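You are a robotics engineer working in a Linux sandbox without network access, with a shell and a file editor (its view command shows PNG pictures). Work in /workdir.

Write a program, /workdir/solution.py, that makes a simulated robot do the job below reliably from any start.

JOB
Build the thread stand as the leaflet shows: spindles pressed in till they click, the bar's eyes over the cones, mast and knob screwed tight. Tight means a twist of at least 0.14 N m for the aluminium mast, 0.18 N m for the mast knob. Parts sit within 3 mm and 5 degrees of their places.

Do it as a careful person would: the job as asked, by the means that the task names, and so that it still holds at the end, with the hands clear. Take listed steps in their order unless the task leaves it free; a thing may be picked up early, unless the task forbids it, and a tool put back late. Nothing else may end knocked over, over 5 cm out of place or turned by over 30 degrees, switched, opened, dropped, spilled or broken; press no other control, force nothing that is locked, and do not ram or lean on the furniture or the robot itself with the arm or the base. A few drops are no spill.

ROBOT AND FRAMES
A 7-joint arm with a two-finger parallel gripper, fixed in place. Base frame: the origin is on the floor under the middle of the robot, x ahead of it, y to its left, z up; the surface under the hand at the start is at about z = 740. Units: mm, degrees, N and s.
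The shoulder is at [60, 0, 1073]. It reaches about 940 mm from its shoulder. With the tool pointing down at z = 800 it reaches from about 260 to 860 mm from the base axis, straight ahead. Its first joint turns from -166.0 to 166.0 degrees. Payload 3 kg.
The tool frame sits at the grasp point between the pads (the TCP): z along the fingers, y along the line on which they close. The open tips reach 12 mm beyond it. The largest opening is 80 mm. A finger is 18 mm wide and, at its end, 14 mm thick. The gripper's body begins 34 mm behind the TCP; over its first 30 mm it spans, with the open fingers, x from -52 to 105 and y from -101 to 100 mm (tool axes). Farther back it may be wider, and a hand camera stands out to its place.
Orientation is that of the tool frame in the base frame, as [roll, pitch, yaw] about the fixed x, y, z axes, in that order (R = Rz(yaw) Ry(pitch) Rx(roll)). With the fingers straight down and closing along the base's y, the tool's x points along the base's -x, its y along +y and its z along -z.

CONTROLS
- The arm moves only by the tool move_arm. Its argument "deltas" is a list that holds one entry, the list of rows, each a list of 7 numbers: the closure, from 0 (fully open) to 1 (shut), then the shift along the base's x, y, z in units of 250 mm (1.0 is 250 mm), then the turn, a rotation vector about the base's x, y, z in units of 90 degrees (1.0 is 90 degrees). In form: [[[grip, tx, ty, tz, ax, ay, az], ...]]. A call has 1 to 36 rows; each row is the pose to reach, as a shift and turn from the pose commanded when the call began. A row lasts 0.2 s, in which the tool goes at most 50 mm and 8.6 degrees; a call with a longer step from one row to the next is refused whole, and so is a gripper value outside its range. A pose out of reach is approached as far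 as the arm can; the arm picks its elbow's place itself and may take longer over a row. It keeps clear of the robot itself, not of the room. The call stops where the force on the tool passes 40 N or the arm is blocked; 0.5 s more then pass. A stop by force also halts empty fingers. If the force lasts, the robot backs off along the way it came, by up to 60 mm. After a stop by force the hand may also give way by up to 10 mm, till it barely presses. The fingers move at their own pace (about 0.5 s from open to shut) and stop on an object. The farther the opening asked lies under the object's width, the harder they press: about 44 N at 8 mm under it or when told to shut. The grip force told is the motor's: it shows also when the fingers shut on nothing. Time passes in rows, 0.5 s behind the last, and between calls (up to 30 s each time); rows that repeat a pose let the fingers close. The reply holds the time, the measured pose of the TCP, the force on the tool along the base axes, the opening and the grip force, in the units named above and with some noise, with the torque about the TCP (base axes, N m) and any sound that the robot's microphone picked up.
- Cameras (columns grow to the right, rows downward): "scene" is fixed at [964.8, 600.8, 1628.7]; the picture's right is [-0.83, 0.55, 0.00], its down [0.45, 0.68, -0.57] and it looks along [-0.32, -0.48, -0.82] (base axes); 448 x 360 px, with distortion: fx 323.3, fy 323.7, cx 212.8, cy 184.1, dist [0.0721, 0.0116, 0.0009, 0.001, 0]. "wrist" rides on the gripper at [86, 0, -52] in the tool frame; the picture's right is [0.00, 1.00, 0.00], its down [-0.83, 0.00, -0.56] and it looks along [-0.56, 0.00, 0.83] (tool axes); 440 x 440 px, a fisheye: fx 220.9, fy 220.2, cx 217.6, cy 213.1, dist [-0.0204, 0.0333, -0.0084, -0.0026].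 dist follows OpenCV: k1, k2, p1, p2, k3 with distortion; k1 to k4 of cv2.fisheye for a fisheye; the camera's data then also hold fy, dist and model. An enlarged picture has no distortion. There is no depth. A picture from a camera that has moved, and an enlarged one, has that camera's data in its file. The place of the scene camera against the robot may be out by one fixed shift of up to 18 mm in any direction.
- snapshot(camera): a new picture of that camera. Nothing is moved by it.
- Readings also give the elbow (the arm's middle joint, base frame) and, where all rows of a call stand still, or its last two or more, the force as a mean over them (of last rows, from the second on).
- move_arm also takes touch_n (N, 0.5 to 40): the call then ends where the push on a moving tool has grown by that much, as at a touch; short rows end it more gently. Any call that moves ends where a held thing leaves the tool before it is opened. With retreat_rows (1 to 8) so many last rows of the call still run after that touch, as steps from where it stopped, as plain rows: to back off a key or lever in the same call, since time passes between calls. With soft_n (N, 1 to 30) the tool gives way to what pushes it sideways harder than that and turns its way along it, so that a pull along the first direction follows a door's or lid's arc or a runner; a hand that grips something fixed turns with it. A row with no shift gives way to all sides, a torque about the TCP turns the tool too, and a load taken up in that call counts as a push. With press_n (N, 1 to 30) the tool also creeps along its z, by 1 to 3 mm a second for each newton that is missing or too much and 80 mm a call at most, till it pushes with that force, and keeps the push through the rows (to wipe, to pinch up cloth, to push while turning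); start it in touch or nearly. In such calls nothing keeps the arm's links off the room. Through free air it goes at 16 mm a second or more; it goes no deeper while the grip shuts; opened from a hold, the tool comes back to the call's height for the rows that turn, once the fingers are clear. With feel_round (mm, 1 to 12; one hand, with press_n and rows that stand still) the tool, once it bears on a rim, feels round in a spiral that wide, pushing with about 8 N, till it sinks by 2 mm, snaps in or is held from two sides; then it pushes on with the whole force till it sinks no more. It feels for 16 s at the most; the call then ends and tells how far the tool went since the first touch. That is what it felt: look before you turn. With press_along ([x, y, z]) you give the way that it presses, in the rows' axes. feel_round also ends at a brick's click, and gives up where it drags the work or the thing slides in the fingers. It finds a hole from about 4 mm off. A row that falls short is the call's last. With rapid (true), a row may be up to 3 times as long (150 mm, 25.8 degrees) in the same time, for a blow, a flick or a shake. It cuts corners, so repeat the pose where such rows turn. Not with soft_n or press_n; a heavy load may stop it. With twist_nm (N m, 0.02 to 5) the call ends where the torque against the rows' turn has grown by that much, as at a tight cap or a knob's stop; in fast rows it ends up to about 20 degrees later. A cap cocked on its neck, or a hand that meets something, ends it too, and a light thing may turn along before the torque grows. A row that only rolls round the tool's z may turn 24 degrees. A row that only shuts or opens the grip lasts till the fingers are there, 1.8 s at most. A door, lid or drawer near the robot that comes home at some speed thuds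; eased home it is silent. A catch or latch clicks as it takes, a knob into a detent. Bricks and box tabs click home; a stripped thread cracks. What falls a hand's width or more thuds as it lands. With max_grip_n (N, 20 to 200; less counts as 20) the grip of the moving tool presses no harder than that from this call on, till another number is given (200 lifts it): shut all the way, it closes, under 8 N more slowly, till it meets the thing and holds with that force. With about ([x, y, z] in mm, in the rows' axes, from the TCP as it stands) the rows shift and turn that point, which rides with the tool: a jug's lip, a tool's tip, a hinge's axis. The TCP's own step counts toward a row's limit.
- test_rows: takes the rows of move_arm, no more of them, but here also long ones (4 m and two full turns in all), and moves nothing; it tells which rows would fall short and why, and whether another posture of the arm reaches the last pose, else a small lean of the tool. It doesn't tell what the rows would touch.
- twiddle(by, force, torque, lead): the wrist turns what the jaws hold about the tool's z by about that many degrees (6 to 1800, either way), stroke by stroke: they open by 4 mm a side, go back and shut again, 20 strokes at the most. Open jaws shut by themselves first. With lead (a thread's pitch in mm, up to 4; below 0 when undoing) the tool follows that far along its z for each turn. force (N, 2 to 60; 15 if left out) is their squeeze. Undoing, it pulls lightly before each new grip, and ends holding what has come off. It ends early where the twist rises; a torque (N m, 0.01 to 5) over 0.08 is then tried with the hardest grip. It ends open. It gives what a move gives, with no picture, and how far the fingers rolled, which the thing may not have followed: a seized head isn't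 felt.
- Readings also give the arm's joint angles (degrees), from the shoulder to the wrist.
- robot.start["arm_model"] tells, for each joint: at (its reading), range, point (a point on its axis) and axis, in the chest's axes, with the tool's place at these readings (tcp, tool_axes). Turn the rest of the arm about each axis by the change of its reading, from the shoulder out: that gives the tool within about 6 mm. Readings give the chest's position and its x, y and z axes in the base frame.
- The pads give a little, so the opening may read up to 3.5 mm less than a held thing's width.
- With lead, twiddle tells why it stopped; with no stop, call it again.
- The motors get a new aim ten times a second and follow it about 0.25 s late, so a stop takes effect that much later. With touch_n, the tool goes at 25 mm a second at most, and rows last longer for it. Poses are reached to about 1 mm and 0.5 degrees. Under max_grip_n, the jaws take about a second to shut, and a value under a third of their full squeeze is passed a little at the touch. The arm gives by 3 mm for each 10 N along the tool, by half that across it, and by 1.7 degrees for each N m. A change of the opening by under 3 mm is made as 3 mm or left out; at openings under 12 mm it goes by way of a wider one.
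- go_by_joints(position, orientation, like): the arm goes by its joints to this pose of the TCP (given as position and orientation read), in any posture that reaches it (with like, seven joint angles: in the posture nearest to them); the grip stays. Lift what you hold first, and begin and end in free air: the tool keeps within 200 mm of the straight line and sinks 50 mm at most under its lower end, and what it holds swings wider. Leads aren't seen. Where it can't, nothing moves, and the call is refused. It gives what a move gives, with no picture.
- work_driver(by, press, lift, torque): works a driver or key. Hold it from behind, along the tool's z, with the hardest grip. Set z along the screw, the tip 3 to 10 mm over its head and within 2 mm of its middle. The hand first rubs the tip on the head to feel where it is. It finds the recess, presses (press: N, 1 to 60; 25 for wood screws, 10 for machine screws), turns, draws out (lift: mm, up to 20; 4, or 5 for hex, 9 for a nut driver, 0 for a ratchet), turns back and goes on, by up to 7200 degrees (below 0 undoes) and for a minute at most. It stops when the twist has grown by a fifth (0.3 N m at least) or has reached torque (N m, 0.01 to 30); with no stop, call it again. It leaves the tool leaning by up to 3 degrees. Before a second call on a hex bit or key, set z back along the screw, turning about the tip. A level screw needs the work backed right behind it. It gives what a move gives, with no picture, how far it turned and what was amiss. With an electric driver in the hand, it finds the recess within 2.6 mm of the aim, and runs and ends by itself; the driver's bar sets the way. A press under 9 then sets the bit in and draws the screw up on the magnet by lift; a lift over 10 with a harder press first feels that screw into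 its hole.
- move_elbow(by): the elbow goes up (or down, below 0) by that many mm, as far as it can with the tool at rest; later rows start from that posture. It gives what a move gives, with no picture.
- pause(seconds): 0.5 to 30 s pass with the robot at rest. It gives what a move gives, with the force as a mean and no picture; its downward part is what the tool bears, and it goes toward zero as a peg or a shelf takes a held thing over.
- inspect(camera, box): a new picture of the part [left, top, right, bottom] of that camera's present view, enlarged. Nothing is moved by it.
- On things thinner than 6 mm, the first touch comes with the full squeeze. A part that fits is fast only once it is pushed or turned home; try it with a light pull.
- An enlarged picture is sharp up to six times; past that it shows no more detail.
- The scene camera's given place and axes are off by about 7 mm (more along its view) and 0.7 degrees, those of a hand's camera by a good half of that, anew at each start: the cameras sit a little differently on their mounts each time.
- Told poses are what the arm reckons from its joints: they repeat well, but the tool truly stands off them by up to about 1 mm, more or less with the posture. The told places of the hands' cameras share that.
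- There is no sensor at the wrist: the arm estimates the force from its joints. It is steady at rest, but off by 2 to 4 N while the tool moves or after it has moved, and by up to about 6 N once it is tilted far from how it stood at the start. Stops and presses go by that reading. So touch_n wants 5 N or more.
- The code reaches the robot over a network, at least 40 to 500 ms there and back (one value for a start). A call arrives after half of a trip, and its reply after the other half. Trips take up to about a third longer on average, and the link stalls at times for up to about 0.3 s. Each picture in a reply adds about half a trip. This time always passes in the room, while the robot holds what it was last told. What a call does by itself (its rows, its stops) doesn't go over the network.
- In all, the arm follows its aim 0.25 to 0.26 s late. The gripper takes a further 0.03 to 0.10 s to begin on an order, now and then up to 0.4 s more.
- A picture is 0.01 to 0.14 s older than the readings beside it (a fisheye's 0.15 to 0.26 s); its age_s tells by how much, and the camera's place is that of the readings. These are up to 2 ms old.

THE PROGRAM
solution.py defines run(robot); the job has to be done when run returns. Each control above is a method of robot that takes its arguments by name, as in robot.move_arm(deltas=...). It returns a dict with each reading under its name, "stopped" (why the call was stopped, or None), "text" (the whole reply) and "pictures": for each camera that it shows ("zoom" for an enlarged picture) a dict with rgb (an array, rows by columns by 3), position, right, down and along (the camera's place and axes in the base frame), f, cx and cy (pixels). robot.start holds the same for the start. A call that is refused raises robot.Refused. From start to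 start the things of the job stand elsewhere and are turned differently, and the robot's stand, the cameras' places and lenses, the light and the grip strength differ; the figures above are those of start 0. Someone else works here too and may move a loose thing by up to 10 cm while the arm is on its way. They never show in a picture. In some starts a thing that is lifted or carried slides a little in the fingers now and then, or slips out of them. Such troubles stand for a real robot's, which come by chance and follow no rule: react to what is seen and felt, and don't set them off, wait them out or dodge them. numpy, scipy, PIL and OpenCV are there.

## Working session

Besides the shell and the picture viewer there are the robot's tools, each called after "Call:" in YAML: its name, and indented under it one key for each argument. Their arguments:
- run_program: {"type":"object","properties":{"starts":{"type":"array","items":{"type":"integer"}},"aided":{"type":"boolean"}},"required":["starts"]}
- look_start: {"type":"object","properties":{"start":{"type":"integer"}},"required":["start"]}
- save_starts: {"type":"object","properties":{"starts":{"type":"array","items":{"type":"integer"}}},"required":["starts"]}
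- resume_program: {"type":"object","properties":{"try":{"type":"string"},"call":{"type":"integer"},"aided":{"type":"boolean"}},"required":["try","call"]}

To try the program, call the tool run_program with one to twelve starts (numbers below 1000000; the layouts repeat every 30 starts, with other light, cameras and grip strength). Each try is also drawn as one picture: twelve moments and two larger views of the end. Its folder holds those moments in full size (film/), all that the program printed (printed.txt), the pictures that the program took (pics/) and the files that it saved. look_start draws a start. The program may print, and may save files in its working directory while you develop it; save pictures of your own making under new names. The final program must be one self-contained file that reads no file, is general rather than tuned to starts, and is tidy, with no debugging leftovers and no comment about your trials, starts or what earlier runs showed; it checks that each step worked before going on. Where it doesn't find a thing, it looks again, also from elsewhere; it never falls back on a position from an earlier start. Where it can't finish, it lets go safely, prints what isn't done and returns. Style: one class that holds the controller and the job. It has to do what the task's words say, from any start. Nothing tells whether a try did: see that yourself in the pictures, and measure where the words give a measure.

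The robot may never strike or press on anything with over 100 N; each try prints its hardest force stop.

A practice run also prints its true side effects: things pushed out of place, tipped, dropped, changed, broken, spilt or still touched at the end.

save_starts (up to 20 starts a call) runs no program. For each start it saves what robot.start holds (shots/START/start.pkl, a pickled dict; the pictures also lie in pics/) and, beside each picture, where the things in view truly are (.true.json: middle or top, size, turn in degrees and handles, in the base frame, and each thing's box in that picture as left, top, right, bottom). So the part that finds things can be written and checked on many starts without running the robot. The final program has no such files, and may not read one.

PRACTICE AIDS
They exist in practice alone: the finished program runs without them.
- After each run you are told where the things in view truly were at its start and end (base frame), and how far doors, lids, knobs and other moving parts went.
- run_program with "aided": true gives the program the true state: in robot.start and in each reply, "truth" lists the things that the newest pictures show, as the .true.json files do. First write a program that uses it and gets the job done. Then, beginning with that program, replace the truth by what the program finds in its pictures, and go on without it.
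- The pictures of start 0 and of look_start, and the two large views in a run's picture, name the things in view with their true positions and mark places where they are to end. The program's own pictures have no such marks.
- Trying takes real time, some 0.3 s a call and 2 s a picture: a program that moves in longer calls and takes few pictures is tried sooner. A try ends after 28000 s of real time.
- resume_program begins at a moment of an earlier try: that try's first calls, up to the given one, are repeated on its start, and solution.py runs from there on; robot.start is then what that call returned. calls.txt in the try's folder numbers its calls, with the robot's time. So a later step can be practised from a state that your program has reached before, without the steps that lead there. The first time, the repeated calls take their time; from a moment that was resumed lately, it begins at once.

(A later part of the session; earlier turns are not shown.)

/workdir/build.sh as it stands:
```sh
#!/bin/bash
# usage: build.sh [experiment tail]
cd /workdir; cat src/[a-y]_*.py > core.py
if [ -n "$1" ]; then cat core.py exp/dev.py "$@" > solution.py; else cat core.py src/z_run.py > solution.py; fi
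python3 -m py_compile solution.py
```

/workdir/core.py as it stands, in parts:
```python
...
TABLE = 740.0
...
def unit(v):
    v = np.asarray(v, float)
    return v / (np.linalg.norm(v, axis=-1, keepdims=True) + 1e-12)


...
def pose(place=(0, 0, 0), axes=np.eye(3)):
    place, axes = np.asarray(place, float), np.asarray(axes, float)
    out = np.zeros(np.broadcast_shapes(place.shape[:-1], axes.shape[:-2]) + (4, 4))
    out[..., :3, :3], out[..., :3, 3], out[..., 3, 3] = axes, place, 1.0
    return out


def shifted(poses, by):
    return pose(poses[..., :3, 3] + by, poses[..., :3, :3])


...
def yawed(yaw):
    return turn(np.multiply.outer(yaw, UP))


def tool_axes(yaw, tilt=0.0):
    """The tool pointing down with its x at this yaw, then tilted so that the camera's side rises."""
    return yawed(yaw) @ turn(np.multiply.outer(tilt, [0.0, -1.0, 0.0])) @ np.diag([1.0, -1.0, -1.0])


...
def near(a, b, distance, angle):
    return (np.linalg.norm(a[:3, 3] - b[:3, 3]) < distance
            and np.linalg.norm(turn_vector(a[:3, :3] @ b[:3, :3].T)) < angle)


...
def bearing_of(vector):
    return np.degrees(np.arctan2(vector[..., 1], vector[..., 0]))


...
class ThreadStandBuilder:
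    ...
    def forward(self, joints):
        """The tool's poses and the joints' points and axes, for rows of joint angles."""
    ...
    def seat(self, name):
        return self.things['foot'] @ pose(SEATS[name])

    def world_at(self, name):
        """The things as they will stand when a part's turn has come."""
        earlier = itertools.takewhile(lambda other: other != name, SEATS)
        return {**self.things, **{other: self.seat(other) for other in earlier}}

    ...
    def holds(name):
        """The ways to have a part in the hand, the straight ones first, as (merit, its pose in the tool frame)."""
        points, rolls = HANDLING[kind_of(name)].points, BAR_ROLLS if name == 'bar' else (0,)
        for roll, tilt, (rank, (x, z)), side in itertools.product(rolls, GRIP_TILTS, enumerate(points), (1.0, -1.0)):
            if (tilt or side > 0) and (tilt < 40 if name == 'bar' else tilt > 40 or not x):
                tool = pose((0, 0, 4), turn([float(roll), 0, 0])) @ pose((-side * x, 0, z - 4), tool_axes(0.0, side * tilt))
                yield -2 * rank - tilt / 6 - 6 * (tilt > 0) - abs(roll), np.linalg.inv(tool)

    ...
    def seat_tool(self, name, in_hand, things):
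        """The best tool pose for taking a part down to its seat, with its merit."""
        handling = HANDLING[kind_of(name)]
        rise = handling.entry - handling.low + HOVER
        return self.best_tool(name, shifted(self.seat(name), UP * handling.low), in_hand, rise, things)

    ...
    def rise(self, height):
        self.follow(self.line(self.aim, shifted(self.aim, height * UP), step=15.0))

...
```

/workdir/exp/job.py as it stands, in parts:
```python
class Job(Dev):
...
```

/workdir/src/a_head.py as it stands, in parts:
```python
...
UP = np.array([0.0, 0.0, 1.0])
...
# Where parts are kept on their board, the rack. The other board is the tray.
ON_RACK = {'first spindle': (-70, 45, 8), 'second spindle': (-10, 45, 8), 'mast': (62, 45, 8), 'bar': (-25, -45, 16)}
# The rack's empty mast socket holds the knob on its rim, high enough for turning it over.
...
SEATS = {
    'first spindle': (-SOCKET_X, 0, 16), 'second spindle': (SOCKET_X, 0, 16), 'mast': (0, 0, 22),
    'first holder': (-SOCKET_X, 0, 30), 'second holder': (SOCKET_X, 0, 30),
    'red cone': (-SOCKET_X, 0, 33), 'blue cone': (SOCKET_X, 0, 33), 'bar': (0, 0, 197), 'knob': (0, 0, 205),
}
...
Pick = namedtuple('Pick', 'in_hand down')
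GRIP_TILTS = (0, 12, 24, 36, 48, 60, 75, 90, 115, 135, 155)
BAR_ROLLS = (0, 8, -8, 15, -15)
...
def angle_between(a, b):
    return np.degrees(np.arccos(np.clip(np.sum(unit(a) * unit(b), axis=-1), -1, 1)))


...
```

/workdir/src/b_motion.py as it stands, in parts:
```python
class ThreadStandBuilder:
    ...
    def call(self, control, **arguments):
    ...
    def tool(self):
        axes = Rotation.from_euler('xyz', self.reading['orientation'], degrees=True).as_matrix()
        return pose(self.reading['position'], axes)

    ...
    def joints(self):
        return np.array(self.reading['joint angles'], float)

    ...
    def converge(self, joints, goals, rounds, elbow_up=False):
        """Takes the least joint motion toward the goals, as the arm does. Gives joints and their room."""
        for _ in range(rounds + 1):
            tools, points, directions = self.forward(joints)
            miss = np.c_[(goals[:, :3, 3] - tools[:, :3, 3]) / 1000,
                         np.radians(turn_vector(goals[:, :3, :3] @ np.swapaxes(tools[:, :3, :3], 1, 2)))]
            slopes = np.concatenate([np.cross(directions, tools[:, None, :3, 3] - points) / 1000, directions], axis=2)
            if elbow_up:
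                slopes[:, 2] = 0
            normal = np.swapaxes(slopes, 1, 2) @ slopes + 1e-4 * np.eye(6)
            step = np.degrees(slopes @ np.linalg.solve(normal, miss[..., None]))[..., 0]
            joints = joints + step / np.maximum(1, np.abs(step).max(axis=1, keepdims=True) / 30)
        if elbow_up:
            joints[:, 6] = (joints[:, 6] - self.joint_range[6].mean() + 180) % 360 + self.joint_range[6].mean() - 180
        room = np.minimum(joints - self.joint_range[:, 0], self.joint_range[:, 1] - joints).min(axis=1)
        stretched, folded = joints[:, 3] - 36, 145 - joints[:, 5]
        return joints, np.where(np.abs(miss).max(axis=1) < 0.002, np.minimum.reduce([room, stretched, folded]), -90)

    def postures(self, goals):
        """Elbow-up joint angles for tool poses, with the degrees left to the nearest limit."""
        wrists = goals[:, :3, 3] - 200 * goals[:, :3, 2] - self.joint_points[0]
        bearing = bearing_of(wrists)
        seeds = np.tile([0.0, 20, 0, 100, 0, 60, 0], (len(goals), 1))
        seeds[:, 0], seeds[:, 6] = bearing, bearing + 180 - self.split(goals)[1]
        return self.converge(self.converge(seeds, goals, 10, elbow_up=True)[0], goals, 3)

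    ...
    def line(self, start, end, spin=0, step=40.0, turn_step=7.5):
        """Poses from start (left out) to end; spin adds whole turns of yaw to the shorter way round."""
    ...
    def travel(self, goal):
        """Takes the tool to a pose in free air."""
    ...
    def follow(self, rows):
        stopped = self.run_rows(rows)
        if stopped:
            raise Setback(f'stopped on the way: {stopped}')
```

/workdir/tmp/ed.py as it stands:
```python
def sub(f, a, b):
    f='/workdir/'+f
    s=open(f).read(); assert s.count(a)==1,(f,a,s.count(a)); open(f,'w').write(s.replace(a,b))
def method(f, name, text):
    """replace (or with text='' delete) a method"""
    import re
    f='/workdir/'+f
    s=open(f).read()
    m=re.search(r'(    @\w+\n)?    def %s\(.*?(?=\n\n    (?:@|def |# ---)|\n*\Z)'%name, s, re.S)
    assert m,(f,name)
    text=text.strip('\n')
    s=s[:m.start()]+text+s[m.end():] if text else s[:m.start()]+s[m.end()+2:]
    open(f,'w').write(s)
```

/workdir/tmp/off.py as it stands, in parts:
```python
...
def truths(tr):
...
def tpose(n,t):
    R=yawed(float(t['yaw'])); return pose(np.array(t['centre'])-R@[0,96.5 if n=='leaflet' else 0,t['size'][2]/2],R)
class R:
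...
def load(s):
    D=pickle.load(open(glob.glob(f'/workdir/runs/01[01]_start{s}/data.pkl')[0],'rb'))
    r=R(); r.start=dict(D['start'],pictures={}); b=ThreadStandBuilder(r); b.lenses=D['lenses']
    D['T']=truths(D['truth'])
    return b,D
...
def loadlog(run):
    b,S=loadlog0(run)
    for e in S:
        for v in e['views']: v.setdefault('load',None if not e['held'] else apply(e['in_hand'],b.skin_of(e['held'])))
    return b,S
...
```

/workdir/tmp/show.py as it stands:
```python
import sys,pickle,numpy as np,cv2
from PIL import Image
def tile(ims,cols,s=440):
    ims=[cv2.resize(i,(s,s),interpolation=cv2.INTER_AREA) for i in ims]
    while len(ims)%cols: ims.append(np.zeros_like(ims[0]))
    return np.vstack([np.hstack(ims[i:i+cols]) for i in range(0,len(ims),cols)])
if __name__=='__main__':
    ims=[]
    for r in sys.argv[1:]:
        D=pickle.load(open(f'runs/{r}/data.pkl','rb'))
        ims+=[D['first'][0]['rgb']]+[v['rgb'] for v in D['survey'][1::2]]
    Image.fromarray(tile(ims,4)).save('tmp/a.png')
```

Call:
run_program:
  starts: [16]
  aided: true

```text
start 16: the program ran to its end; ended at 49 s after 19 calls; force stops 0; side effects: none; picture: runs/027_start16/film.png
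truly, at the start (base frame, mm): oblong iron foot middle [526.0, 582.0, 757.0], turned 63.0 degrees; cone holder middle [751.0, 354.0, 764.0], turned 125.0 degrees; red thread cone middle [748.0, 234.0, 800.0], turned -57.0 degrees; cone holder middle [696.0, 429.0, 762.0], turned -52.0 degrees; blue thread cone middle [642.0, 290.0, 800.0], turned -35.0 degrees; thread guide bar middle [398.0, 752.0, 760.0], turned 136.0 degrees; wooden spindle middle [367.0, 656.0, 800.0], turned 136.0 degrees; wooden spindle middle [324.0, 698.0, 800.0], turned 136.0 degrees; aluminium mast middle [273.0, 748.0, 844.0], turned 136.0 degrees; mast knob middle [273.0, 651.0, 748.0], turned -54.0 degrees; thread stand leaflet middle [378.0, 311.0, 873.0], turned 132.0 degrees
truly, at the end (base frame, mm): oblong iron foot middle [526.0, 582.0, 757.0], turned 63.0 degrees; cone holder middle [751.0, 354.0, 764.0], turned 125.0 degrees; red thread cone middle [748.0, 234.0, 800.0], turned -57.0 degrees; cone holder middle [696.0, 429.0, 762.0], turned -52.0 degrees; blue thread cone middle [642.0, 290.0, 800.0], turned -35.0 degrees; thread guide bar middle [398.0, 752.0, 760.0], turned 136.0 degrees; wooden spindle middle [367.0, 656.0, 800.0], turned 136.0 degrees; wooden spindle middle [324.0, 698.0, 800.0], turned 136.0 degrees; aluminium mast middle [273.0, 748.0, 844.0], turned 136.0 degrees; mast knob middle [273.0, 651.0, 748.0], turned -54.0 degrees; mast board middle [348.0, 737.0, 754.0], turned 136.0 degrees; thread stand leaflet middle [378.0, 311.0, 873.0], turned 132.0 degrees; cone board middle [726.0, 311.0, 744.0], turned 125.0 degrees

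  #9 move_arm  p[553.8, 622.4, 999.9] d[-0.4 -0.3 -0.1] F[0.1, -0.6, -0.8] T[0.01, 0.16, -0.12] w79.9 g0.0 q[  53   63   -5   30    4   87 -181]
800 (array([[  51.55,   62.77,   -0.04,   30.32,    0.04,   86.9 , -180.45]]), array([-90.]))
  #10 move_arm  p[554.6, 623.1, 999.6] d[-2.7 -3.6 -0.4] F[0.0, -0.3, -0.6] T[0.06, 0.07, -0.14] w79.9 g0.1 q[  53   65   -4   26    4   89 -181] out of reach, approached as far as the arm can: row 2 (row 2: the arm is stretched; short by 4.0 mm and 0.0 degrees)
805 (array([[  51.56,   61.89,   -0.07,   32.08,    0.07,   85.91, -180.46]]), array([-90.]))
  #11 move_arm  p[554.5, 623.0, 999.5] d[-5.9 -7.6 -0.5] F[-0.1, -0.2, -0.5] T[0.06, 0.06, -0.14] w79.9 g0.0 q[  53   65   -4   26    4   89 -181] out of reach, approached as far as the arm can: row 1 (row 1: the arm is stretched; short by 5.0 mm and 0.0 degrees)
810 (array([[  51.56,   63.09,   -0.07,   30.08,    0.07,   86.83, -180.46]]), array([-90.]))
  #12 move_arm  p[554.5, 623.0, 999.5] d[ -9.  -11.5  -0.5] F[0.0, -0.3, -0.6] T[0.06, 0.06, -0.14] w79.9 g0.2 q[  53   65   -4   26    4   89 -181] out of reach, approached as far as the arm can: row 1 (row 1: the arm is stretched; short by 8.0 mm and 0.0 degrees)
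820 (array([[  51.54,   74.17,   -0.03,   10.  ,    0.03,   95.81, -180.45]]), array([-90.]))
  #13 move_arm  p[554.5, 623.0, 999.5] d[-15.2 -19.3  -0.5] F[-0.1, -0.2, -0.6] T[0.06, 0.06, -0.14] w79.9 g0.1 q[  53   65   -4   26    4   89 -181] out of reach, approached as far as the arm can: row 1 (row 1: the arm is stretched; short by 12.0 mm and 0.0 degrees)
  #14 move_arm {'touch_n': 10} p[554.2, 622.6, 970.1] d[ 0.  -0.1  0.1] F[-0.1, -0.8, -0.2] T[0.13, 0.1, -0.03] w79.9 g0.2 q[  52   60   -1   40    0   80 -181]
  #15 move_arm  p[554.2, 622.8, 999.4] d[ 0.   0.1 -0.6] F[-1.1, -2.5, -0.9] T[0.35, 0.11, -0.01] w79.9 g0.2 q[  52   64    0   28    0   88 -180]
  #16 move_arm {'touch_n': 10} p[554.2, 623.1, 970.1] d[0.  0.4 0.1] F[-0.5, -0.5, -0.1] T[0.0, 0.05, 0.15] w79.9 g0.0 q[  52   60    0   40    0   80 -180]
  #17 move_arm  p[553.8, 622.2, 1000.1] d[-0.4 -0.5  0.1] F[-0.2, -0.1, 0.6] T[0.14, 0.04, -0.17] w79.9 g0.1 q[  52   64    0   28    0   88 -180]
  #18 move_arm {'touch_n': 10} p[554.0, 622.3, 970.3] d[-0.2 -0.4  0.3] F[0.0, -0.8, -0.5] T[-0.07, 0.09, 0.09] w79.9 g0.0 q[  52   59    0   41    0   80 -180]
  #19 move_arm  p[553.8, 622.0, 999.8] d[-0.4 -0.7 -0.2] F[-0.5, -0.2, -0.1] T[0.0, 0.0, 0.02] w79.9 g0.0 q[  52   62    0   32    0   86 -180]
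```

```bash
cd /workdir/tmp && head -24 ../runs/027_start16/printed.txt | cut -c1-200 | tail -16; cat > lay.py <<'EOF'
from off import *
import json
def layout(s):
    D=pickle.load(open(f'/workdir/shots/{s}/start.pkl','rb'))
    tr=[]
    for f in glob.glob(f'/workdir/shots/{s}/pics/*.true.json'):
        j=json.load(open(f)); tr+= j if isinstance(j,list) else j.get('things',j)
    r=R(); r.start=D; b=ThreadStandBuilder(r); b.floor=TABLE; b.calibrated=True
    T=truths(tr); b.things={n:tpose(n,t) for n,t in T.items()}
    return b
if __name__=='__main__':
  for s in range(20):
    b=layout(s); f=b.things.get('foot'); L=b.things.get('leaflet')
    if f is None: print(s,'no foot',list(b.things)); continue
    sh=b.joint_points[0]
    print(s, sh, 'foot',f[:2,3], round(bearing_of(f[:3,0])), 'r',round(np.hypot(*(f[:2,3]-sh[:2]))), [round(np.hypot(*(b.seat(n)[:2,3]-sh[:2]))) for n in ('red cone','blue cone')], 'leaf', None if L is None else (round(np.hypot(*(L[:2,3]-sh[:2]))), round(np.linalg.norm(L[:2,3]-f[:2,3]))), len(b.things))
S=loadlog('023_start16'); b=S[0]
d=np.array([b.forward(e['joints'][None])[0][0,:3,3]-e['tool'][:3,3] for e in S[1]]); print(d.mean(0),d.std(0),np.abs(d).max(0))
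EOF
python3 lay.py
```

```text
770 (array([[  51.54,   47.89,    0.  ,   56.68,    0.01,   75.44, -180.44]]), array([20.68]))
  #6 move_arm  p[538.5, 603.4, 1000.1] d[-0.1  0.2  0.1] F[-0.9, -1.1, -0.1] T[0.12, -0.04, 0.09] w79.9 g0.0 q[  55   48   -6   57    4   76 -182]
780 (array([[  51.54,   51.83,    0.  ,   49.79,    0.01,   78.39, -180.44]]), array([13.79]))
  #7 move_arm  p[545.1, 611.1, 1000.2] d[0.2 0.1 0.2] F[-0.2, -1.6, -1.4] T[0.09, 0.08, 0.12] w79.9 g0.1 q[  54   52   -5   50    4   78 -182]
790 (array([[  51.54,   57.51,   -0.  ,   39.69,    0.01,   82.81, -180.44]]), array([3.69]))
  #8 move_arm  p[551.2, 618.9, 1000.4] d[0.1 0.1 0.4] F[0.1, -0.3, -0.4] T[0.1, -0.03, -0.02] w79.9 g0.0 q[  54   58   -5   40    4   83 -182]
795 (array([[  51.54,   64.64,   -0.01,   26.77,    0.01,   88.59, -180.44]]), array([-9.23]))
  #9 move_arm  p[553.8, 622.4, 999.9] d[-0.4 -0.3 -0.1] F[0.1, -0.6, -0.8] T[0.01, 0.16, -0.12] w79.9 g0.0 q[  53   63   -5   30    4   87 -181]
800 (array([[  51.55,   62.77,   -0.04,   30.32,    0.04,   86.9 , -180.45]]), array([-90.]))
  #10 move_arm  p[554.6, 623.1, 999.6] d[-2.7 -3.6 -0.4] F[0.0, -0.3, -0.6] T[0.06, 0.07, -0.14] w79.9 g0.1 q[  53   65   -4   26    4   89 -181] out of reach, approached as far as the arm can: row 2 
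805 (array([[  51.56,   61.89,   -0.07,   32.08,    0.07,   85.91, -180.46]]), array([-90.]))
  #11 move_arm  p[554.5, 623.0, 999.5] d[-5.9 -7.6 -0.5] F[-0.1, -0.2, -0.5] T[0.06, 0.06, -0.14] w79.9 g0.0 q[  53   65   -4   26    4   89 -181] out of reach, approached as far as the arm can: row 1
810 (array([[  51.56,   63.09,   -0.07,   30.08,    0.07,   86.83, -180.46]]), array([-90.]))
  #12 move_arm  p[554.5, 623.0, 999.5] d[ -9.  -11.5  -0.5] F[0.0, -0.3, -0.6] T[0.06, 0.06, -0.14] w79.9 g0.2 q[  53   65   -4   26    4   89 -181] out of reach, approached as far as the arm can: row
820 (array([[  51.54,   74.17,   -0.03,   10.  ,    0.03,   95.81, -180.45]]), array([-90.]))
  #13 move_arm  p[554.5, 623.0, 999.5] d[-15.2 -19.3  -0.5] F[-0.1, -0.2, -0.6] T[0.06, 0.06, -0.14] w79.9 g0.1 q[  53   65   -4   26    4   89 -181] out of reach, approached as far as the arm can: ro
0 [  59.9   -0.1 1072.9] foot [787. 142.] 111 r 741 [753, 733] leaf (470, 271) 11
1 [  59.9     0.12 1072.9 ] foot [600. 522.] -22 r 751 [729, 776] leaf (474, 280) 12
2 [  60.1    -0.18 1073.  ] foot [548. 490.] -134 r 692 [750, 634] leaf (535, 168) 11
3 [  60.1     0.12 1073.  ] foot [579. 517.] 28 r 732 [677, 788] leaf (587, 146) 11
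4 [  60.     -0.08 1073.2 ] foot [638. 537.] 146 r 789 [804, 778] leaf (530, 259) 11
5 [  59.9     0.02 1073.  ] foot [567. 484.] 167 r 701 [734, 671] leaf (533, 170) 11
6 [  59.9    -0.08 1073.  ] foot [509. 565.] 57 r 722 [664, 780] leaf (582, 167) 11
7 [  59.7     0.12 1073.1 ] foot [542. 426.] -125 r 643 [700, 587] leaf (487, 159) 12
8 [  59.9    0.1 1073. ] foot [696. -60.] -1 r 639 [581, 697] leaf (445, 196) 12
9 [  60.1    0.  1073. ] foot [645.  47.] -57 r 587 [562, 616] leaf (444, 144) 11
10 [  59.9    0.  1073.1] foot [709. -14.] 15 r 649 [594, 705] leaf (414, 258) 11
11 [  60.2    0.  1072.8] foot [493. 446.] 180 r 621 [663, 583] leaf (499, 123) 11
12 [  60.1    0.2 1073. ] foot [447. 493.] 93 r 627 [584, 671] leaf (526, 178) 12
13 [  59.9   -0.1 1072.8] foot [570. 446.] 34 r 678 [620, 735] leaf (548, 133) 11
14 [  59.9     0.02 1073.1 ] foot [569. 550.] 169 r 749 [782, 721] leaf (483, 271) 11
15 [  60.1    0.1 1072.8] foot [491. 533.] 134 r 685 [681, 695] leaf (478, 208) 13
16 [  59.9    -0.08 1073.  ] foot [526. 582.] 63 r 746 [689, 803] leaf (541, 220) 11
17 [  60.1     0.09 1072.9 ] foot [636. 145.] 96 r 594 [588, 605] leaf None 11
18 [  60.    -0.1 1072.9] foot [544. 396.] -12 r 625 [591, 663] leaf (496, 161) 11
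19 [  59.9    0.  1073.1] foot [520. 453.] 177 r 646 [686, 608] leaf (480, 168) 11
[-0.25  0.19  0.01] [0.34 0.42 0.39] [1.06 1.17 1.03]
```

```bash
cd /workdir/tmp && python3 - <<'EOF'
from ed import *
sub('src/b_motion.py','joints[:, 3] - 36, 145','joints[:, 3] - 28, 145')
sub('src/a_head.py','GRIP_TILTS = (0, 12,','GRIP_TILTS = (0, 6, 12,')
EOF
cd .. && ./build.sh exp/job.py && cd tmp && cat > p4.py <<'EOF'
from lay import *
def seats(b,names=('first spindle','second spindle','first holder','second holder','red cone','blue cone','mast','bar','knob')):
    out=[]
    for name in names:
        things={k:v for k,v in b.world_at(name).items() if k in('foot','leaflet') or k in SEATS and list(SEATS).index(k)<list(SEATS).index(name)}
        things[name]=b.seat(name)
        r='--'
        for m,h in b.holds(name):
            if angle_between(h[:3,2],-UP)>50: break
            t=b.seat_tool(name,h,things)
            if t: r=f'{angle_between(h[:3,2],-UP):.0f}/{t[0]:.0f}'; break
        out.append(r)
    return out
if __name__=='__main__':
  for s in range(20):
    b=layout(s); print(s,seats(b))
EOF
time python3 p4.py
```

```text
[-0.25  0.19  0.01] [0.34 0.42 0.39] [1.06 1.17 1.03]
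0 ['0/37', '0/37', '0/39', '0/38', '0/39', '0/38', '0/37', '0/37', '0/38']
1 ['0/37', '0/37', '0/38', '0/39', '0/38', '0/38', '0/37', '0/37', '0/38']
2 ['0/37', '0/37', '0/39', '0/38', '0/38', '0/38', '0/37', '0/37', '0/38']
3 ['0/37', '0/37', '0/38', '0/39', '0/38', '0/38', '0/37', '0/37', '0/38']
4 ['0/32', '0/37', '0/30', '0/38', '6/36', '0/38', '0/37', '0/36', '0/37']
5 ['0/37', '0/37', '0/39', '0/38', '0/38', '0/38', '0/37', '0/37', '0/38']
6 ['0/37', '0/37', '0/37', '0/39', '0/38', '0/39', '0/37', '0/37', '0/38']
7 ['0/37', '0/37', '0/39', '0/38', '0/39', '0/38', '0/37', '0/37', '0/38']
8 ['0/37', '0/37', '0/38', '0/39', '0/38', '0/38', '0/37', '0/37', '0/38']
9 ['0/37', '0/37', '0/39', '0/39', '0/38', '0/38', '0/37', '0/36', '0/38']
10 ['0/37', '0/37', '0/38', '0/39', '0/38', '0/38', '0/37', '0/37', '0/38']
11 ['0/37', '0/37', '0/39', '0/38', '0/39', '0/38', '0/37', '0/37', '0/38']
12 ['0/37', '0/37', '0/39', '0/38', '0/38', '0/38', '0/37', '0/36', '0/38']
13 ['0/37', '0/37', '0/38', '0/39', '0/38', '0/38', '0/37', '0/37', '0/38']
14 ['0/37', '0/37', '0/39', '0/38', '0/38', '0/38', '0/37', '0/36', '0/38']
15 ['0/37', '0/37', '0/39', '0/38', '0/39', '0/38', '0/37', '0/37', '0/38']
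16 ['0/37', '0/33', '0/37', '0/36', '0/38', '6/28', '0/37', '0/36', '0/38']
17 ['0/37', '0/37', '0/38', '0/39', '0/38', '0/38', '0/37', '0/36', '0/38']
18 ['0/37', '0/37', '0/38', '0/39', '0/38', '0/38', '0/37', '0/37', '0/38']
19 ['0/37', '0/37', '0/39', '0/38', '0/39', '0/38', '0/37', '0/37', '0/38']
real	0m7.651s
user	0m14.751s
sys	0m0.270s
```

```bash
cd /workdir/tmp && sed -i 's/^S=loadlog/#S=loadlog/; s/^d=np.array/#d=np.array/' lay.py && cat > p5.py <<'EOF'
from p4 import *
rng=np.random.default_rng(0)
for s in (16,4,6,3,14,1):
    for k in range(7):
        b=layout(s); f=b.things['foot']; out=unit((f[:3,3]-b.joint_points[0])*(1,1,0))
        push=rng.uniform(0,35); yaw=bearing_of(out)+rng.uniform(-45,45)
        b.things['foot']=pose(f[:3,3]+push*out,yawed(yaw)); b.things['leaflet']=shifted(b.things['leaflet'],push*out)
        print(s,round(push),round(yaw-bearing_of(out)),round(np.hypot(*(b.seat('blue cone')[:2,3]-b.joint_points[0][:2]))),seats(b,('second spindle','second holder','blue cone','mast','knob')))
EOF
time python3 p5.py
```

```text
16 22 -21 822 ['6/31', '--', '--', '0/37', '0/38']
16 1 -44 790 ['0/37', '0/39', '0/38', '0/37', '0/38']
16 28 37 821 ['6/32', '36/34', '6/31', '0/37', '0/38']
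16 21 21 821 ['6/32', '--', '6/31', '0/37', '0/38']
16 19 39 811 ['6/34', '24/35', '6/27', '0/37', '0/38']
16 29 -45 816 ['6/34', '24/36', '6/27', '0/37', '0/38']
16 30 -42 820 ['6/33', '24/32', '6/26', '0/37', '0/38']
4 26 -29 866 ['24/34', '--', '--', '6/34', '6/33']
4 30 4 877 ['36/34', '--', '--', '6/32', '6/28']
4 10 -7 857 ['24/34', '--', '--', '0/29', '6/37']
4 1 -34 839 ['12/33', '--', '--', '0/37', '0/36']
4 23 13 869 ['24/33', '--', '--', '6/35', '6/35']
4 22 -10 868 ['24/33', '--', '--', '6/35', '6/36']
4 35 43 867 ['24/34', '--', '--', '12/35', '12/37']
6 24 14 802 ['0/34', '0/36', '6/28', '0/37', '0/38']
6 24 -10 803 ['0/33', '0/35', '6/28', '0/37', '0/38']
6 5 20 781 ['0/37', '0/39', '0/38', '0/37', '0/38']
6 18 -17 796 ['0/36', '0/39', '0/38', '0/37', '0/38']
6 17 35 787 ['0/37', '0/39', '0/38', '0/37', '0/38']
6 33 -13 811 ['6/34', '--', '6/27', '0/37', '0/38']
6 20 -16 798 ['0/36', '0/38', '0/37', '0/37', '0/38']
3 21 -15 809 ['6/35', '--', '6/28', '0/37', '0/38']
3 14 35 794 ['0/37', '0/39', '0/38', '0/37', '0/38']
3 8 11 797 ['0/36', '0/38', '0/37', '0/37', '0/38']
3 3 30 786 ['0/37', '0/39', '0/38', '0/37', '0/38']
3 28 -23 813 ['6/34', '48/31', '6/26', '0/37', '0/38']
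3 31 -40 809 ['6/35', '12/31', '6/28', '0/37', '0/38']
3 12 -31 794 ['0/37', '0/39', '0/38', '0/37', '0/38']
14 16 27 817 ['6/34', '--', '6/27', '0/37', '0/38']
14 8 -40 803 ['0/33', '0/36', '6/28', '0/37', '0/38']
14 14 -27 816 ['6/34', '48/31', '6/27', '0/37', '0/38']
14 3 7 810 ['6/35', '--', '6/28', '0/37', '0/38']
14 10 15 816 ['6/34', '--', '6/27', '0/37', '0/38']
14 7 40 802 ['0/34', '0/36', '6/28', '0/37', '0/38']
14 13 -36 810 ['6/35', '24/32', '6/28', '0/37', '0/38']
1 22 38 819 ['6/32', '24/27', '6/26', '0/37', '0/38']
1 15 41 811 ['6/34', '24/35', '6/27', '0/37', '0/38']
1 17 -7 826 ['12/34', '--', '--', '0/37', '0/38']
1 22 45 815 ['6/34', '24/35', '6/27', '0/37', '0/38']
1 33 -4 842 ['12/30', '--', '--', '0/37', '0/38']
1 27 0 836 ['12/33', '--', '--', '0/37', '0/38']
1 19 26 822 ['6/31', '--', '6/30', '0/37', '0/38']
real	0m57.047s
user	1m51.648s
sys	0m1.748s
```

```bash
cd /workdir
cat > exp/x.py <<'EOF'

def run(robot):
    b = Job(robot)
    b.floor = TABLE + 300
    for bearing, r, yaw, tilt in ((52, 600, 52, 0), (30, 700, 150, 20), (70, 500, -60, 0), (40, 740, 40, 0), (60, 600, 200, 30)):
        goal = pose(yawed(float(bearing)) @ (r, 0, 1120), tool_axes(float(yaw), float(tilt)))
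        b.follow(b.line(b.aim, goal))
        q = b.postures(b.aim[None])[0][0]
        print('want', q, b.reading['clock'])
        path = b.forward(np.linspace(b.joints, q, 9))[0][:, :3, 3]
        print('dev', np.abs(path - path[0]).max())
        try:
            r = b.call('go_by_joints', position=b.aim[:3, 3].tolist(), orientation=Rotation.from_matrix(b.aim[:3, :3]).as_euler('xyz', degrees=True).tolist(), like=q.tolist())
            print(b.joints, b.reading['clock'], b.tool[:3, 3] - goal[:3, 3])
        except robot.Refused as e:
            print('refused', e)
        b.aim = b.tool
        b.rise(10)
EOF
./build.sh exp/job.py exp/res.py exp/x.py; grep -n "def call" -A22 src/b_motion.py
```

```text
38:    def call(self, control, **arguments):
39-        reply = getattr(self.robot, control)(**arguments)
40-        if 'position' in reply:
41-            self.reading = reply
42-        self.heard += ' '.join(line for line in reply['text'].splitlines() if line.startswith('heard'))
43-        if self.held:
44-            self.things[self.held] = self.tool @ self.in_hand
45-        if control == 'twiddle':
46-            self.closure = float(np.clip(1 - self.opening / 80, 0, 1))
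47-        if control == 'twiddle' or reply.get('stopped') or 'press_n' in arguments:
48-            self.aim = self.tool
49-        return reply
50-
51-    @property
52-    def tool(self):
53-        axes = Rotation.from_euler('xyz', self.reading['orientation'], degrees=True).as_matrix()
54-        return pose(self.reading['position'], axes)
55-
56-    @property
57-    def joints(self):
58-        return np.array(self.reading['joint angles'], float)
59-
60-    @property
```

Call:
run_program:
  starts: [16]
  aided: true

```text
start 16: the program ran to its end; ended at 74 s after 18 calls; force stops 0; side effects: none; picture: runs/028_start16/film.png
truly, at the start (base frame, mm): oblong iron foot middle [526.0, 582.0, 757.0], turned 63.0 degrees; cone holder middle [751.0, 354.0, 764.0], turned 125.0 degrees; red thread cone middle [748.0, 234.0, 800.0], turned -57.0 degrees; cone holder middle [696.0, 429.0, 762.0], turned -52.0 degrees; blue thread cone middle [642.0, 290.0, 800.0], turned -35.0 degrees; thread guide bar middle [398.0, 752.0, 760.0], turned 136.0 degrees; wooden spindle middle [367.0, 656.0, 800.0], turned 136.0 degrees; wooden spindle middle [324.0, 698.0, 800.0], turned 136.0 degrees; aluminium mast middle [273.0, 748.0, 844.0], turned 136.0 degrees; mast knob middle [273.0, 651.0, 748.0], turned -54.0 degrees; thread stand leaflet middle [378.0, 311.0, 873.0], turned 132.0 degrees
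truly, at the end (base frame, mm): oblong iron foot middle [526.0, 582.0, 757.0], turned 63.0 degrees; cone holder middle [751.0, 354.0, 764.0], turned 125.0 degrees; red thread cone middle [748.0, 234.0, 800.0], turned -57.0 degrees; cone holder middle [696.0, 429.0, 762.0], turned -52.0 degrees; blue thread cone middle [642.0, 290.0, 800.0], turned -35.0 degrees; thread guide bar middle [398.0, 752.0, 760.0], turned 136.0 degrees; wooden spindle middle [367.0, 656.0, 800.0], turned 136.0 degrees; wooden spindle middle [324.0, 698.0, 800.0], turned 136.0 degrees; aluminium mast middle [273.0, 748.0, 844.0], turned 136.0 degrees; mast knob middle [273.0, 651.0, 748.0], turned -54.0 degrees; thread stand leaflet middle [378.0, 311.0, 873.0], turned 132.0 degrees
.6, 0.2, -0.8] T[-0.06, 0.06, 0.05] w79.9 g0.0 q[  50   -5    0  116    8   69 -184]
[  49.5   -5.     0.2  116.1    8.4   69.1 -184.2] 47.7 [214.59 -50.25   7.4 ]
  #11 move_arm  p[385.6, 420.0, 1137.8] d[0.  0.4 0.4] F[-0.6, -1.2, -1.9] T[0.06, 0.17, -0.01] w79.9 g0.0 q[  49   -5    0  115    8   71 -184]
  #12 move_arm  p[567.2, 475.3, 1120.4] d[ 0.3 -0.4  0.4] F[0.2, -0.5, 0.8] T[0.07, 0.13, 0.07] w79.9 g0.1 q[  45   26   -2   74    1   79 -177]
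want [  43.13   26.46   -0.     74.5     0.06   79.06 -176.86] 52.7
dev 0.5948917308858199
  #13 go_by_joints {'position': [566.9546659310329, 475.57212337602937, 1120.1], 'orientation': [-179.95000001903858, 0.024999990480712782, 39.999967275065615], 'like': [43.12853310378143, 26.463107002615605, -9.023381848785221e-15, 74.50072336978408, 0.05700437594812837, 79.06467216433033, -176.8625118158115]} p[567.1, 475.4, 1120.6] d[ 0.1 -0.2  0.5] F[0.2, -0.6, 0.7] T[0.07, 0.12, 0.07] w79.9 g0.0 q[  45   26   -2   74    1   79 -177]
[  44.7   26.5   -2.1   74.5    1.2   79.2 -177.4] 54.0 [ 0.23 -0.26  0.6 ]
  #14 move_arm  p[566.6, 475.1, 1130.3] d[-0.5 -0.3 -0.3] F[0.6, -1.0, 0.4] T[0.08, 0.25, -0.02] w79.9 g0.0 q[  45   26   -2   73    1   81 -177]
  #15 move_arm  p[429.2, 498.4, 1124.0] d[26.5 -4.2 -0. ] F[-0.7, -0.6, -0.4] T[0.0, 0.12, -0.03] w79.9 g0.1 q[  13   94  132   75  -89  135 -209] out of reach, approached as far as the arm can: row 14 (row 14: joint 7 at its end (1 is at the shoulder); short by 7.0 mm and 4.0 degrees)
  #16 move_arm  p[429.2, 498.3, 1123.9] d[129.2 -21.3   3.9] F[-0.3, -0.4, -1.1] T[-0.06, 0.22, -0.22] w79.9 g0.1 q[  14   94  134   75  -90  136 -209] out of reach, approached as far as the arm can: row 1 (row 1: joint 7 at its end (1 is at the shoulder); short by 10.0 mm and 6.0 degrees)
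want [ 51.29  19.79  -0.    82.28   9.51  91.89 100.79] 62.7
dev 211.3552362106651
  #17 go_by_joints {'position': [416.28, 500.43152422706635, 1123.51], 'orientation': [-164.42309943534863, -6.525538765104569, 128.77620958156007], 'like': [51.28636178416904, 19.79458709701785, -9.935507984908112e-15, 82.27815879544808, 9.514782253432802, 91.89389923649752, 100.78502426378878]} p[416.4, 501.0, 1123.8] d[0.1 0.6 0.3] F[0.3, 0.0, -0.8] T[-0.01, 0.19, -0.03] w79.9 g0.0 q[ 50  20   1  82   9  92 101]
[ 50.4  19.9   1.2  82.    9.   92.1 101. ] 71.1 [116.4  -18.62   3.8 ]
  #18 move_arm  p[416.3, 500.5, 1133.7] d[-0.1 -0.5 -0.1] F[0.4, -0.6, -1.0] T[0.06, 0.09, -0.3] w79.9 g0.1 q[ 50  20   1  81   9  94 101]
```

```bash
cd /workdir && cut -c1-260 runs/028_start16/printed.txt
```

```text
  #1 move_arm  p[370.6, 409.6, 1107.2] d[-0.1 -0.4 -0.2] F[0.1, -0.8, -0.8] T[0.0, -0.06, -0.04] w79.9 g0.1 q[-26 -26  70 120  26  71 118]
  #2 move_arm  p[369.7, 448.7, 1115.3] d[  0.3 -24.1  -4.7] F[-0.8, -0.7, -0.2] T[0.11, 0.06, 0.0] w79.9 g0.1 q[-66 -96  54 107  84 126 118] out of reach, approached as far as the arm can: row 4 (row 4: joint 7 at its end (1 is at the shoulder); short by 3.0 m
want [  55.5    -1.79    0.    113.98    0.     67.81 -191.51] 6.0
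dev 280.9870421764713
  #3 go_by_joints {'position': [369.6696885195395, 451.1106452164033, 1115.77], 'orientation': [180.0, 0.0, 67.03], 'like': [55.501442973488835, -1.7875686779239979, 1.5902659846166969e-15, 113.9812073461794, 0.0025510433436774956, 67.81266468442105, -191.5105
[  42.9   -1.9   12.5  114.1    0.4   67.7 -191.8] 15.2 [  0.9  -22.01  -4.4 ]
  #4 move_arm  p[369.9, 450.9, 1125.1] d[-0.4  0.1 -0.5] F[-1.6, -0.8, -0.2] T[0.07, 0.04, -0.2] w79.9 g0.0 q[  43   -2   12  113    0   69 -192]
  #5 move_arm  p[504.9, 393.3, 1122.5] d[-101.3   43.3    2.5] F[-0.4, -0.6, -2.2] T[0.06, 0.32, 0.07] w79.9 g0.1 q[  -9   99  131   93  -86  126 -209] out of reach, approached as far as the arm can: row 9 (row 9: joint 2, 7 at its end (1 is at the shoulder); 
want [36.95  9.93  0.   97.69 11.71 77.35 96.01] 22.2
dev 213.87695693368698
  #6 go_by_joints {'position': [515.0317782649107, 388.97, 1122.25], 'orientation': [-173.54132571223815, -10.52918568392549, 117.29201955889732], 'like': [36.94859559305541, 9.92712500494349, 2.786854009484646e-15, 97.6949342529965, 11.705837077911086, 77.346
[31.8  9.8  5.7 97.9 10.6 77.  96.5] 30.5 [-91.32  38.9    2.5 ]
  #7 move_arm  p[514.8, 388.5, 1131.9] d[-0.1 -0.4 -0.6] F[0.2, -1.0, -0.2] T[0.06, 0.05, 0.08] w79.9 g0.1 q[32 10  6 97 10 78 97]
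  #8 move_arm  p[408.6, 414.4, 1128.5] d[105.3 -24.3   3.8] F[-1.2, -1.2, -0.1] T[0.12, 0.0, -0.21] w79.9 g0.0 q[ 107   90 -125  105   85  131  119] out of reach, approached as far as the arm can: row 9 (row 9: joint 7 at its end (1 is at the shoulder); short 
  #9 move_arm  p[409.4, 413.9, 1128.5] d[238.4 -55.9   8.5] F[-1.0, -1.7, 0.2] T[0.09, -0.04, -0.18] w79.9 g0.0 q[ 107   90 -125  105   85  130  119] out of reach, approached as far as the arm can: row 1 (row 1: joint 7 at its end (1 is at the shoulder); short
want [  49.58   -4.82    0.    115.9     8.44   69.39 -184.13] 39.4
dev 223.90012999364967
  #10 go_by_joints {'position': [385.5610071662834, 419.49463103929537, 1127.65], 'orientation': [-172.1018725382885, 0.09771098625467445, 50.72319764311856], 'like': [49.577654996108855, -4.818440378173684, 7.835784835366319e-15, 115.89781630025483, 8.4405908
[  49.5   -5.     0.2  116.1    8.4   69.1 -184.2] 47.7 [214.59 -50.25   7.4 ]
  #11 move_arm  p[385.6, 420.0, 1137.8] d[0.  0.4 0.4] F[-0.6, -1.2, -1.9] T[0.06, 0.17, -0.01] w79.9 g0.0 q[  49   -5    0  115    8   71 -184]
  #12 move_arm  p[567.2, 475.3, 1120.4] d[ 0.3 -0.4  0.4] F[0.2, -0.5, 0.8] T[0.07, 0.13, 0.07] w79.9 g0.1 q[  45   26   -2   74    1   79 -177]
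want [  43.13   26.46   -0.     74.5     0.06   79.06 -176.86] 52.7
dev 0.5948917308858199
  #13 go_by_joints {'position': [566.9546659310329, 475.57212337602937, 1120.1], 'orientation': [-179.95000001903858, 0.024999990480712782, 39.999967275065615], 'like': [43.12853310378143, 26.463107002615605, -9.023381848785221e-15, 74.50072336978408, 0.057004
[  44.7   26.5   -2.1   74.5    1.2   79.2 -177.4] 54.0 [ 0.23 -0.26  0.6 ]
  #14 move_arm  p[566.6, 475.1, 1130.3] d[-0.5 -0.3 -0.3] F[0.6, -1.0, 0.4] T[0.08, 0.25, -0.02] w79.9 g0.0 q[  45   26   -2   73    1   81 -177]
  #15 move_arm  p[429.2, 498.4, 1124.0] d[26.5 -4.2 -0. ] F[-0.7, -0.6, -0.4] T[0.0, 0.12, -0.03] w79.9 g0.1 q[  13   94  132   75  -89  135 -209] out of reach, approached as far as the arm can: row 14 (row 14: joint 7 at its end (1 is at the shoulder); short 
  #16 move_arm  p[429.2, 498.3, 1123.9] d[129.2 -21.3   3.9] F[-0.3, -0.4, -1.1] T[-0.06, 0.22, -0.22] w79.9 g0.1 q[  14   94  134   75  -90  136 -209] out of reach, approached as far as the arm can: row 1 (row 1: joint 7 at its end (1 is at the shoulder); sho
want [ 51.29  19.79  -0.    82.28   9.51  91.89 100.79] 62.7
dev 211.3552362106651
  #17 go_by_joints {'position': [416.28, 500.43152422706635, 1123.51], 'orientation': [-164.42309943534863, -6.525538765104569, 128.77620958156007], 'like': [51.28636178416904, 19.79458709701785, -9.935507984908112e-15, 82.27815879544808, 9.514782253432802, 91
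[ 50.4  19.9   1.2  82.    9.   92.1 101. ] 71.1 [116.4  -18.62   3.8 ]
  #18 move_arm  p[416.3, 500.5, 1133.7] d[-0.1 -0.5 -0.1] F[0.4, -0.6, -1.0] T[0.06, 0.09, -0.3] w79.9 g0.1 q[ 50  20   1  81   9  94 101]
```

```bash
cd /workdir/tmp && python3 - <<'EOF'
from ed import *
method('src/b_motion.py','lift_elbow','''
    def lift_elbow(self, swivel=8.0):
        """Brings the elbow back to the top if it has swung aside by more than this. The tool stays where it is."""
        if abs(self.joints[2]) > 20:
            self.call('move_elbow', by=150)
        wanted = self.postures(self.aim[None])[0][0]
        halfway = self.forward((self.joints + wanted)[None] / 2)[0][0]
        if abs(self.joints[2]) > swivel and near(halfway, self.aim, 6, 3) and np.abs(wanted - self.joints).max() < 60:
            self.call('go_by_joints', position=self.aim[:3, 3].tolist(), like=wanted.tolist(),
                      orientation=Rotation.from_matrix(self.aim[:3, :3]).as_euler('xyz', degrees=True).tolist())
''')
EOF
cd .. && cat > exp/x.py <<'EOF'

def run(robot):
    b = Job(robot)
    b.verbose = False
    b.floor = TABLE + 300
    for bearing, r, yaw, tilt in ((52, 600, 52, 0), (30, 700, 150, 20), (70, 500, -60, 0), (40, 740, 40, 0), (60, 600, 200, 30), (20, 700, 200, 0), (75, 650, 0, 12), (20, 600, 100, 0)):
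        goal = pose(yawed(float(bearing)) @ (r, 0, 1120), tool_axes(float(yaw), float(tilt)))
        b.travel(goal)
        q, t = b.joints, b.reading['clock']
        b.lift_elbow(3)
        print(np.round(q), np.round(b.joints), round(b.reading['clock'] - t, 1), b.tool[:3, 3] - goal[:3, 3], end=' ')
        b.rise(10)
        print(b.tool[:3, 3] - goal[:3, 3])
EOF
./build.sh exp/job.py exp/res.py exp/x.py
```

```text
(no output)
```

Call:
run_program:
  starts: [16]
  aided: true

```text
start 16: the program ran to its end; ended at 98 s after 35 calls; force stops 0; side effects: none; picture: runs/029_start16/film.png
truly, at the start (base frame, mm): oblong iron foot middle [526.0, 582.0, 757.0], turned 63.0 degrees; cone holder middle [751.0, 354.0, 764.0], turned 125.0 degrees; red thread cone middle [748.0, 234.0, 800.0], turned -57.0 degrees; cone holder middle [696.0, 429.0, 762.0], turned -52.0 degrees; blue thread cone middle [642.0, 290.0, 800.0], turned -35.0 degrees; thread guide bar middle [398.0, 752.0, 760.0], turned 136.0 degrees; wooden spindle middle [367.0, 656.0, 800.0], turned 136.0 degrees; wooden spindle middle [324.0, 698.0, 800.0], turned 136.0 degrees; aluminium mast middle [273.0, 748.0, 844.0], turned 136.0 degrees; mast knob middle [273.0, 651.0, 748.0], turned -54.0 degrees; thread stand leaflet middle [378.0, 311.0, 873.0], turned 132.0 degrees
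truly, at the end (base frame, mm): oblong iron foot middle [526.0, 582.0, 757.0], turned 63.0 degrees; cone holder middle [751.0, 354.0, 764.0], turned 125.0 degrees; red thread cone middle [748.0, 234.0, 800.0], turned -57.0 degrees; cone holder middle [696.0, 429.0, 762.0], turned -52.0 degrees; blue thread cone middle [642.0, 290.0, 800.0], turned -35.0 degrees; thread guide bar middle [398.0, 752.0, 760.0], turned 136.0 degrees; wooden spindle middle [367.0, 656.0, 800.0], turned 136.0 degrees; wooden spindle middle [324.0, 698.0, 800.0], turned 136.0 degrees; aluminium mast middle [273.0, 748.0, 844.0], turned 136.0 degrees; mast knob middle [273.0, 651.0, 748.0], turned -54.0 degrees; thread stand leaflet middle [378.0, 311.0, 873.0], turned 132.0 degrees; cone board middle [726.0, 311.0, 744.0], turned 125.0 degrees
[  61.    1.   -4.  110.    0.   69. -175.] [  61.    1.   -4.  110.    0.   69. -175.] 1.5 [ 0.1  -0.41 -0.1 ] [-0.2  -0.41  9.6 ]
[ 44.  26. -22.  77.  25.  92.  51.] [27. 24.  0. 77. 17. 89. 56.] 3.0 [0.28 0.   0.2 ] [-0.12  0.1   9.7 ]
[ 51. -14.  24. 126.   6.  67. -48.] [ 75. -13.   2. 126.   0.  67. -43.] 3.2 [-0.21 -0.05  0.4 ] [-0.11  0.05  9.5 ]
[  53.   27.  -13.   74.    6.   79. -180.] [  42.   26.    1.   74.   -1.   79. -176.] 1.6 [0.43 0.14 0.8 ] [ 0.03  0.34 10.  ]
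[ 67.  18. -11.  86.  21. 100.  35.] [ 61.  18.  -3.  86.  19. 100.  37.] 1.5 [ 0.3  -0.82  0.3 ] [ 0.3  -0.72 10.  ]
[ 36.  16. -17.  90.   5.  74.  -1.] [23. 16. -1. 90.  0. 74.  2.] 1.7 [0.62 0.09 0.1 ] [-0.28 -0.01 10.2 ]
[ 54.  16.  33.  94. -22.  73. -87.] [ 54.  16.  33.  94. -22.  73. -87.] 1.2 [ 0.37  0.15 -0.3 ] [ 0.17 -0.15  9.6 ]
[ 12.  -3.  10. 114.   0.  68. 102.] [ 12.  -3.  10. 114.   0.  68. 102.] 1.4 [-0.32  0.49  0.1 ] [-0.12  0.39 10.1 ]
```

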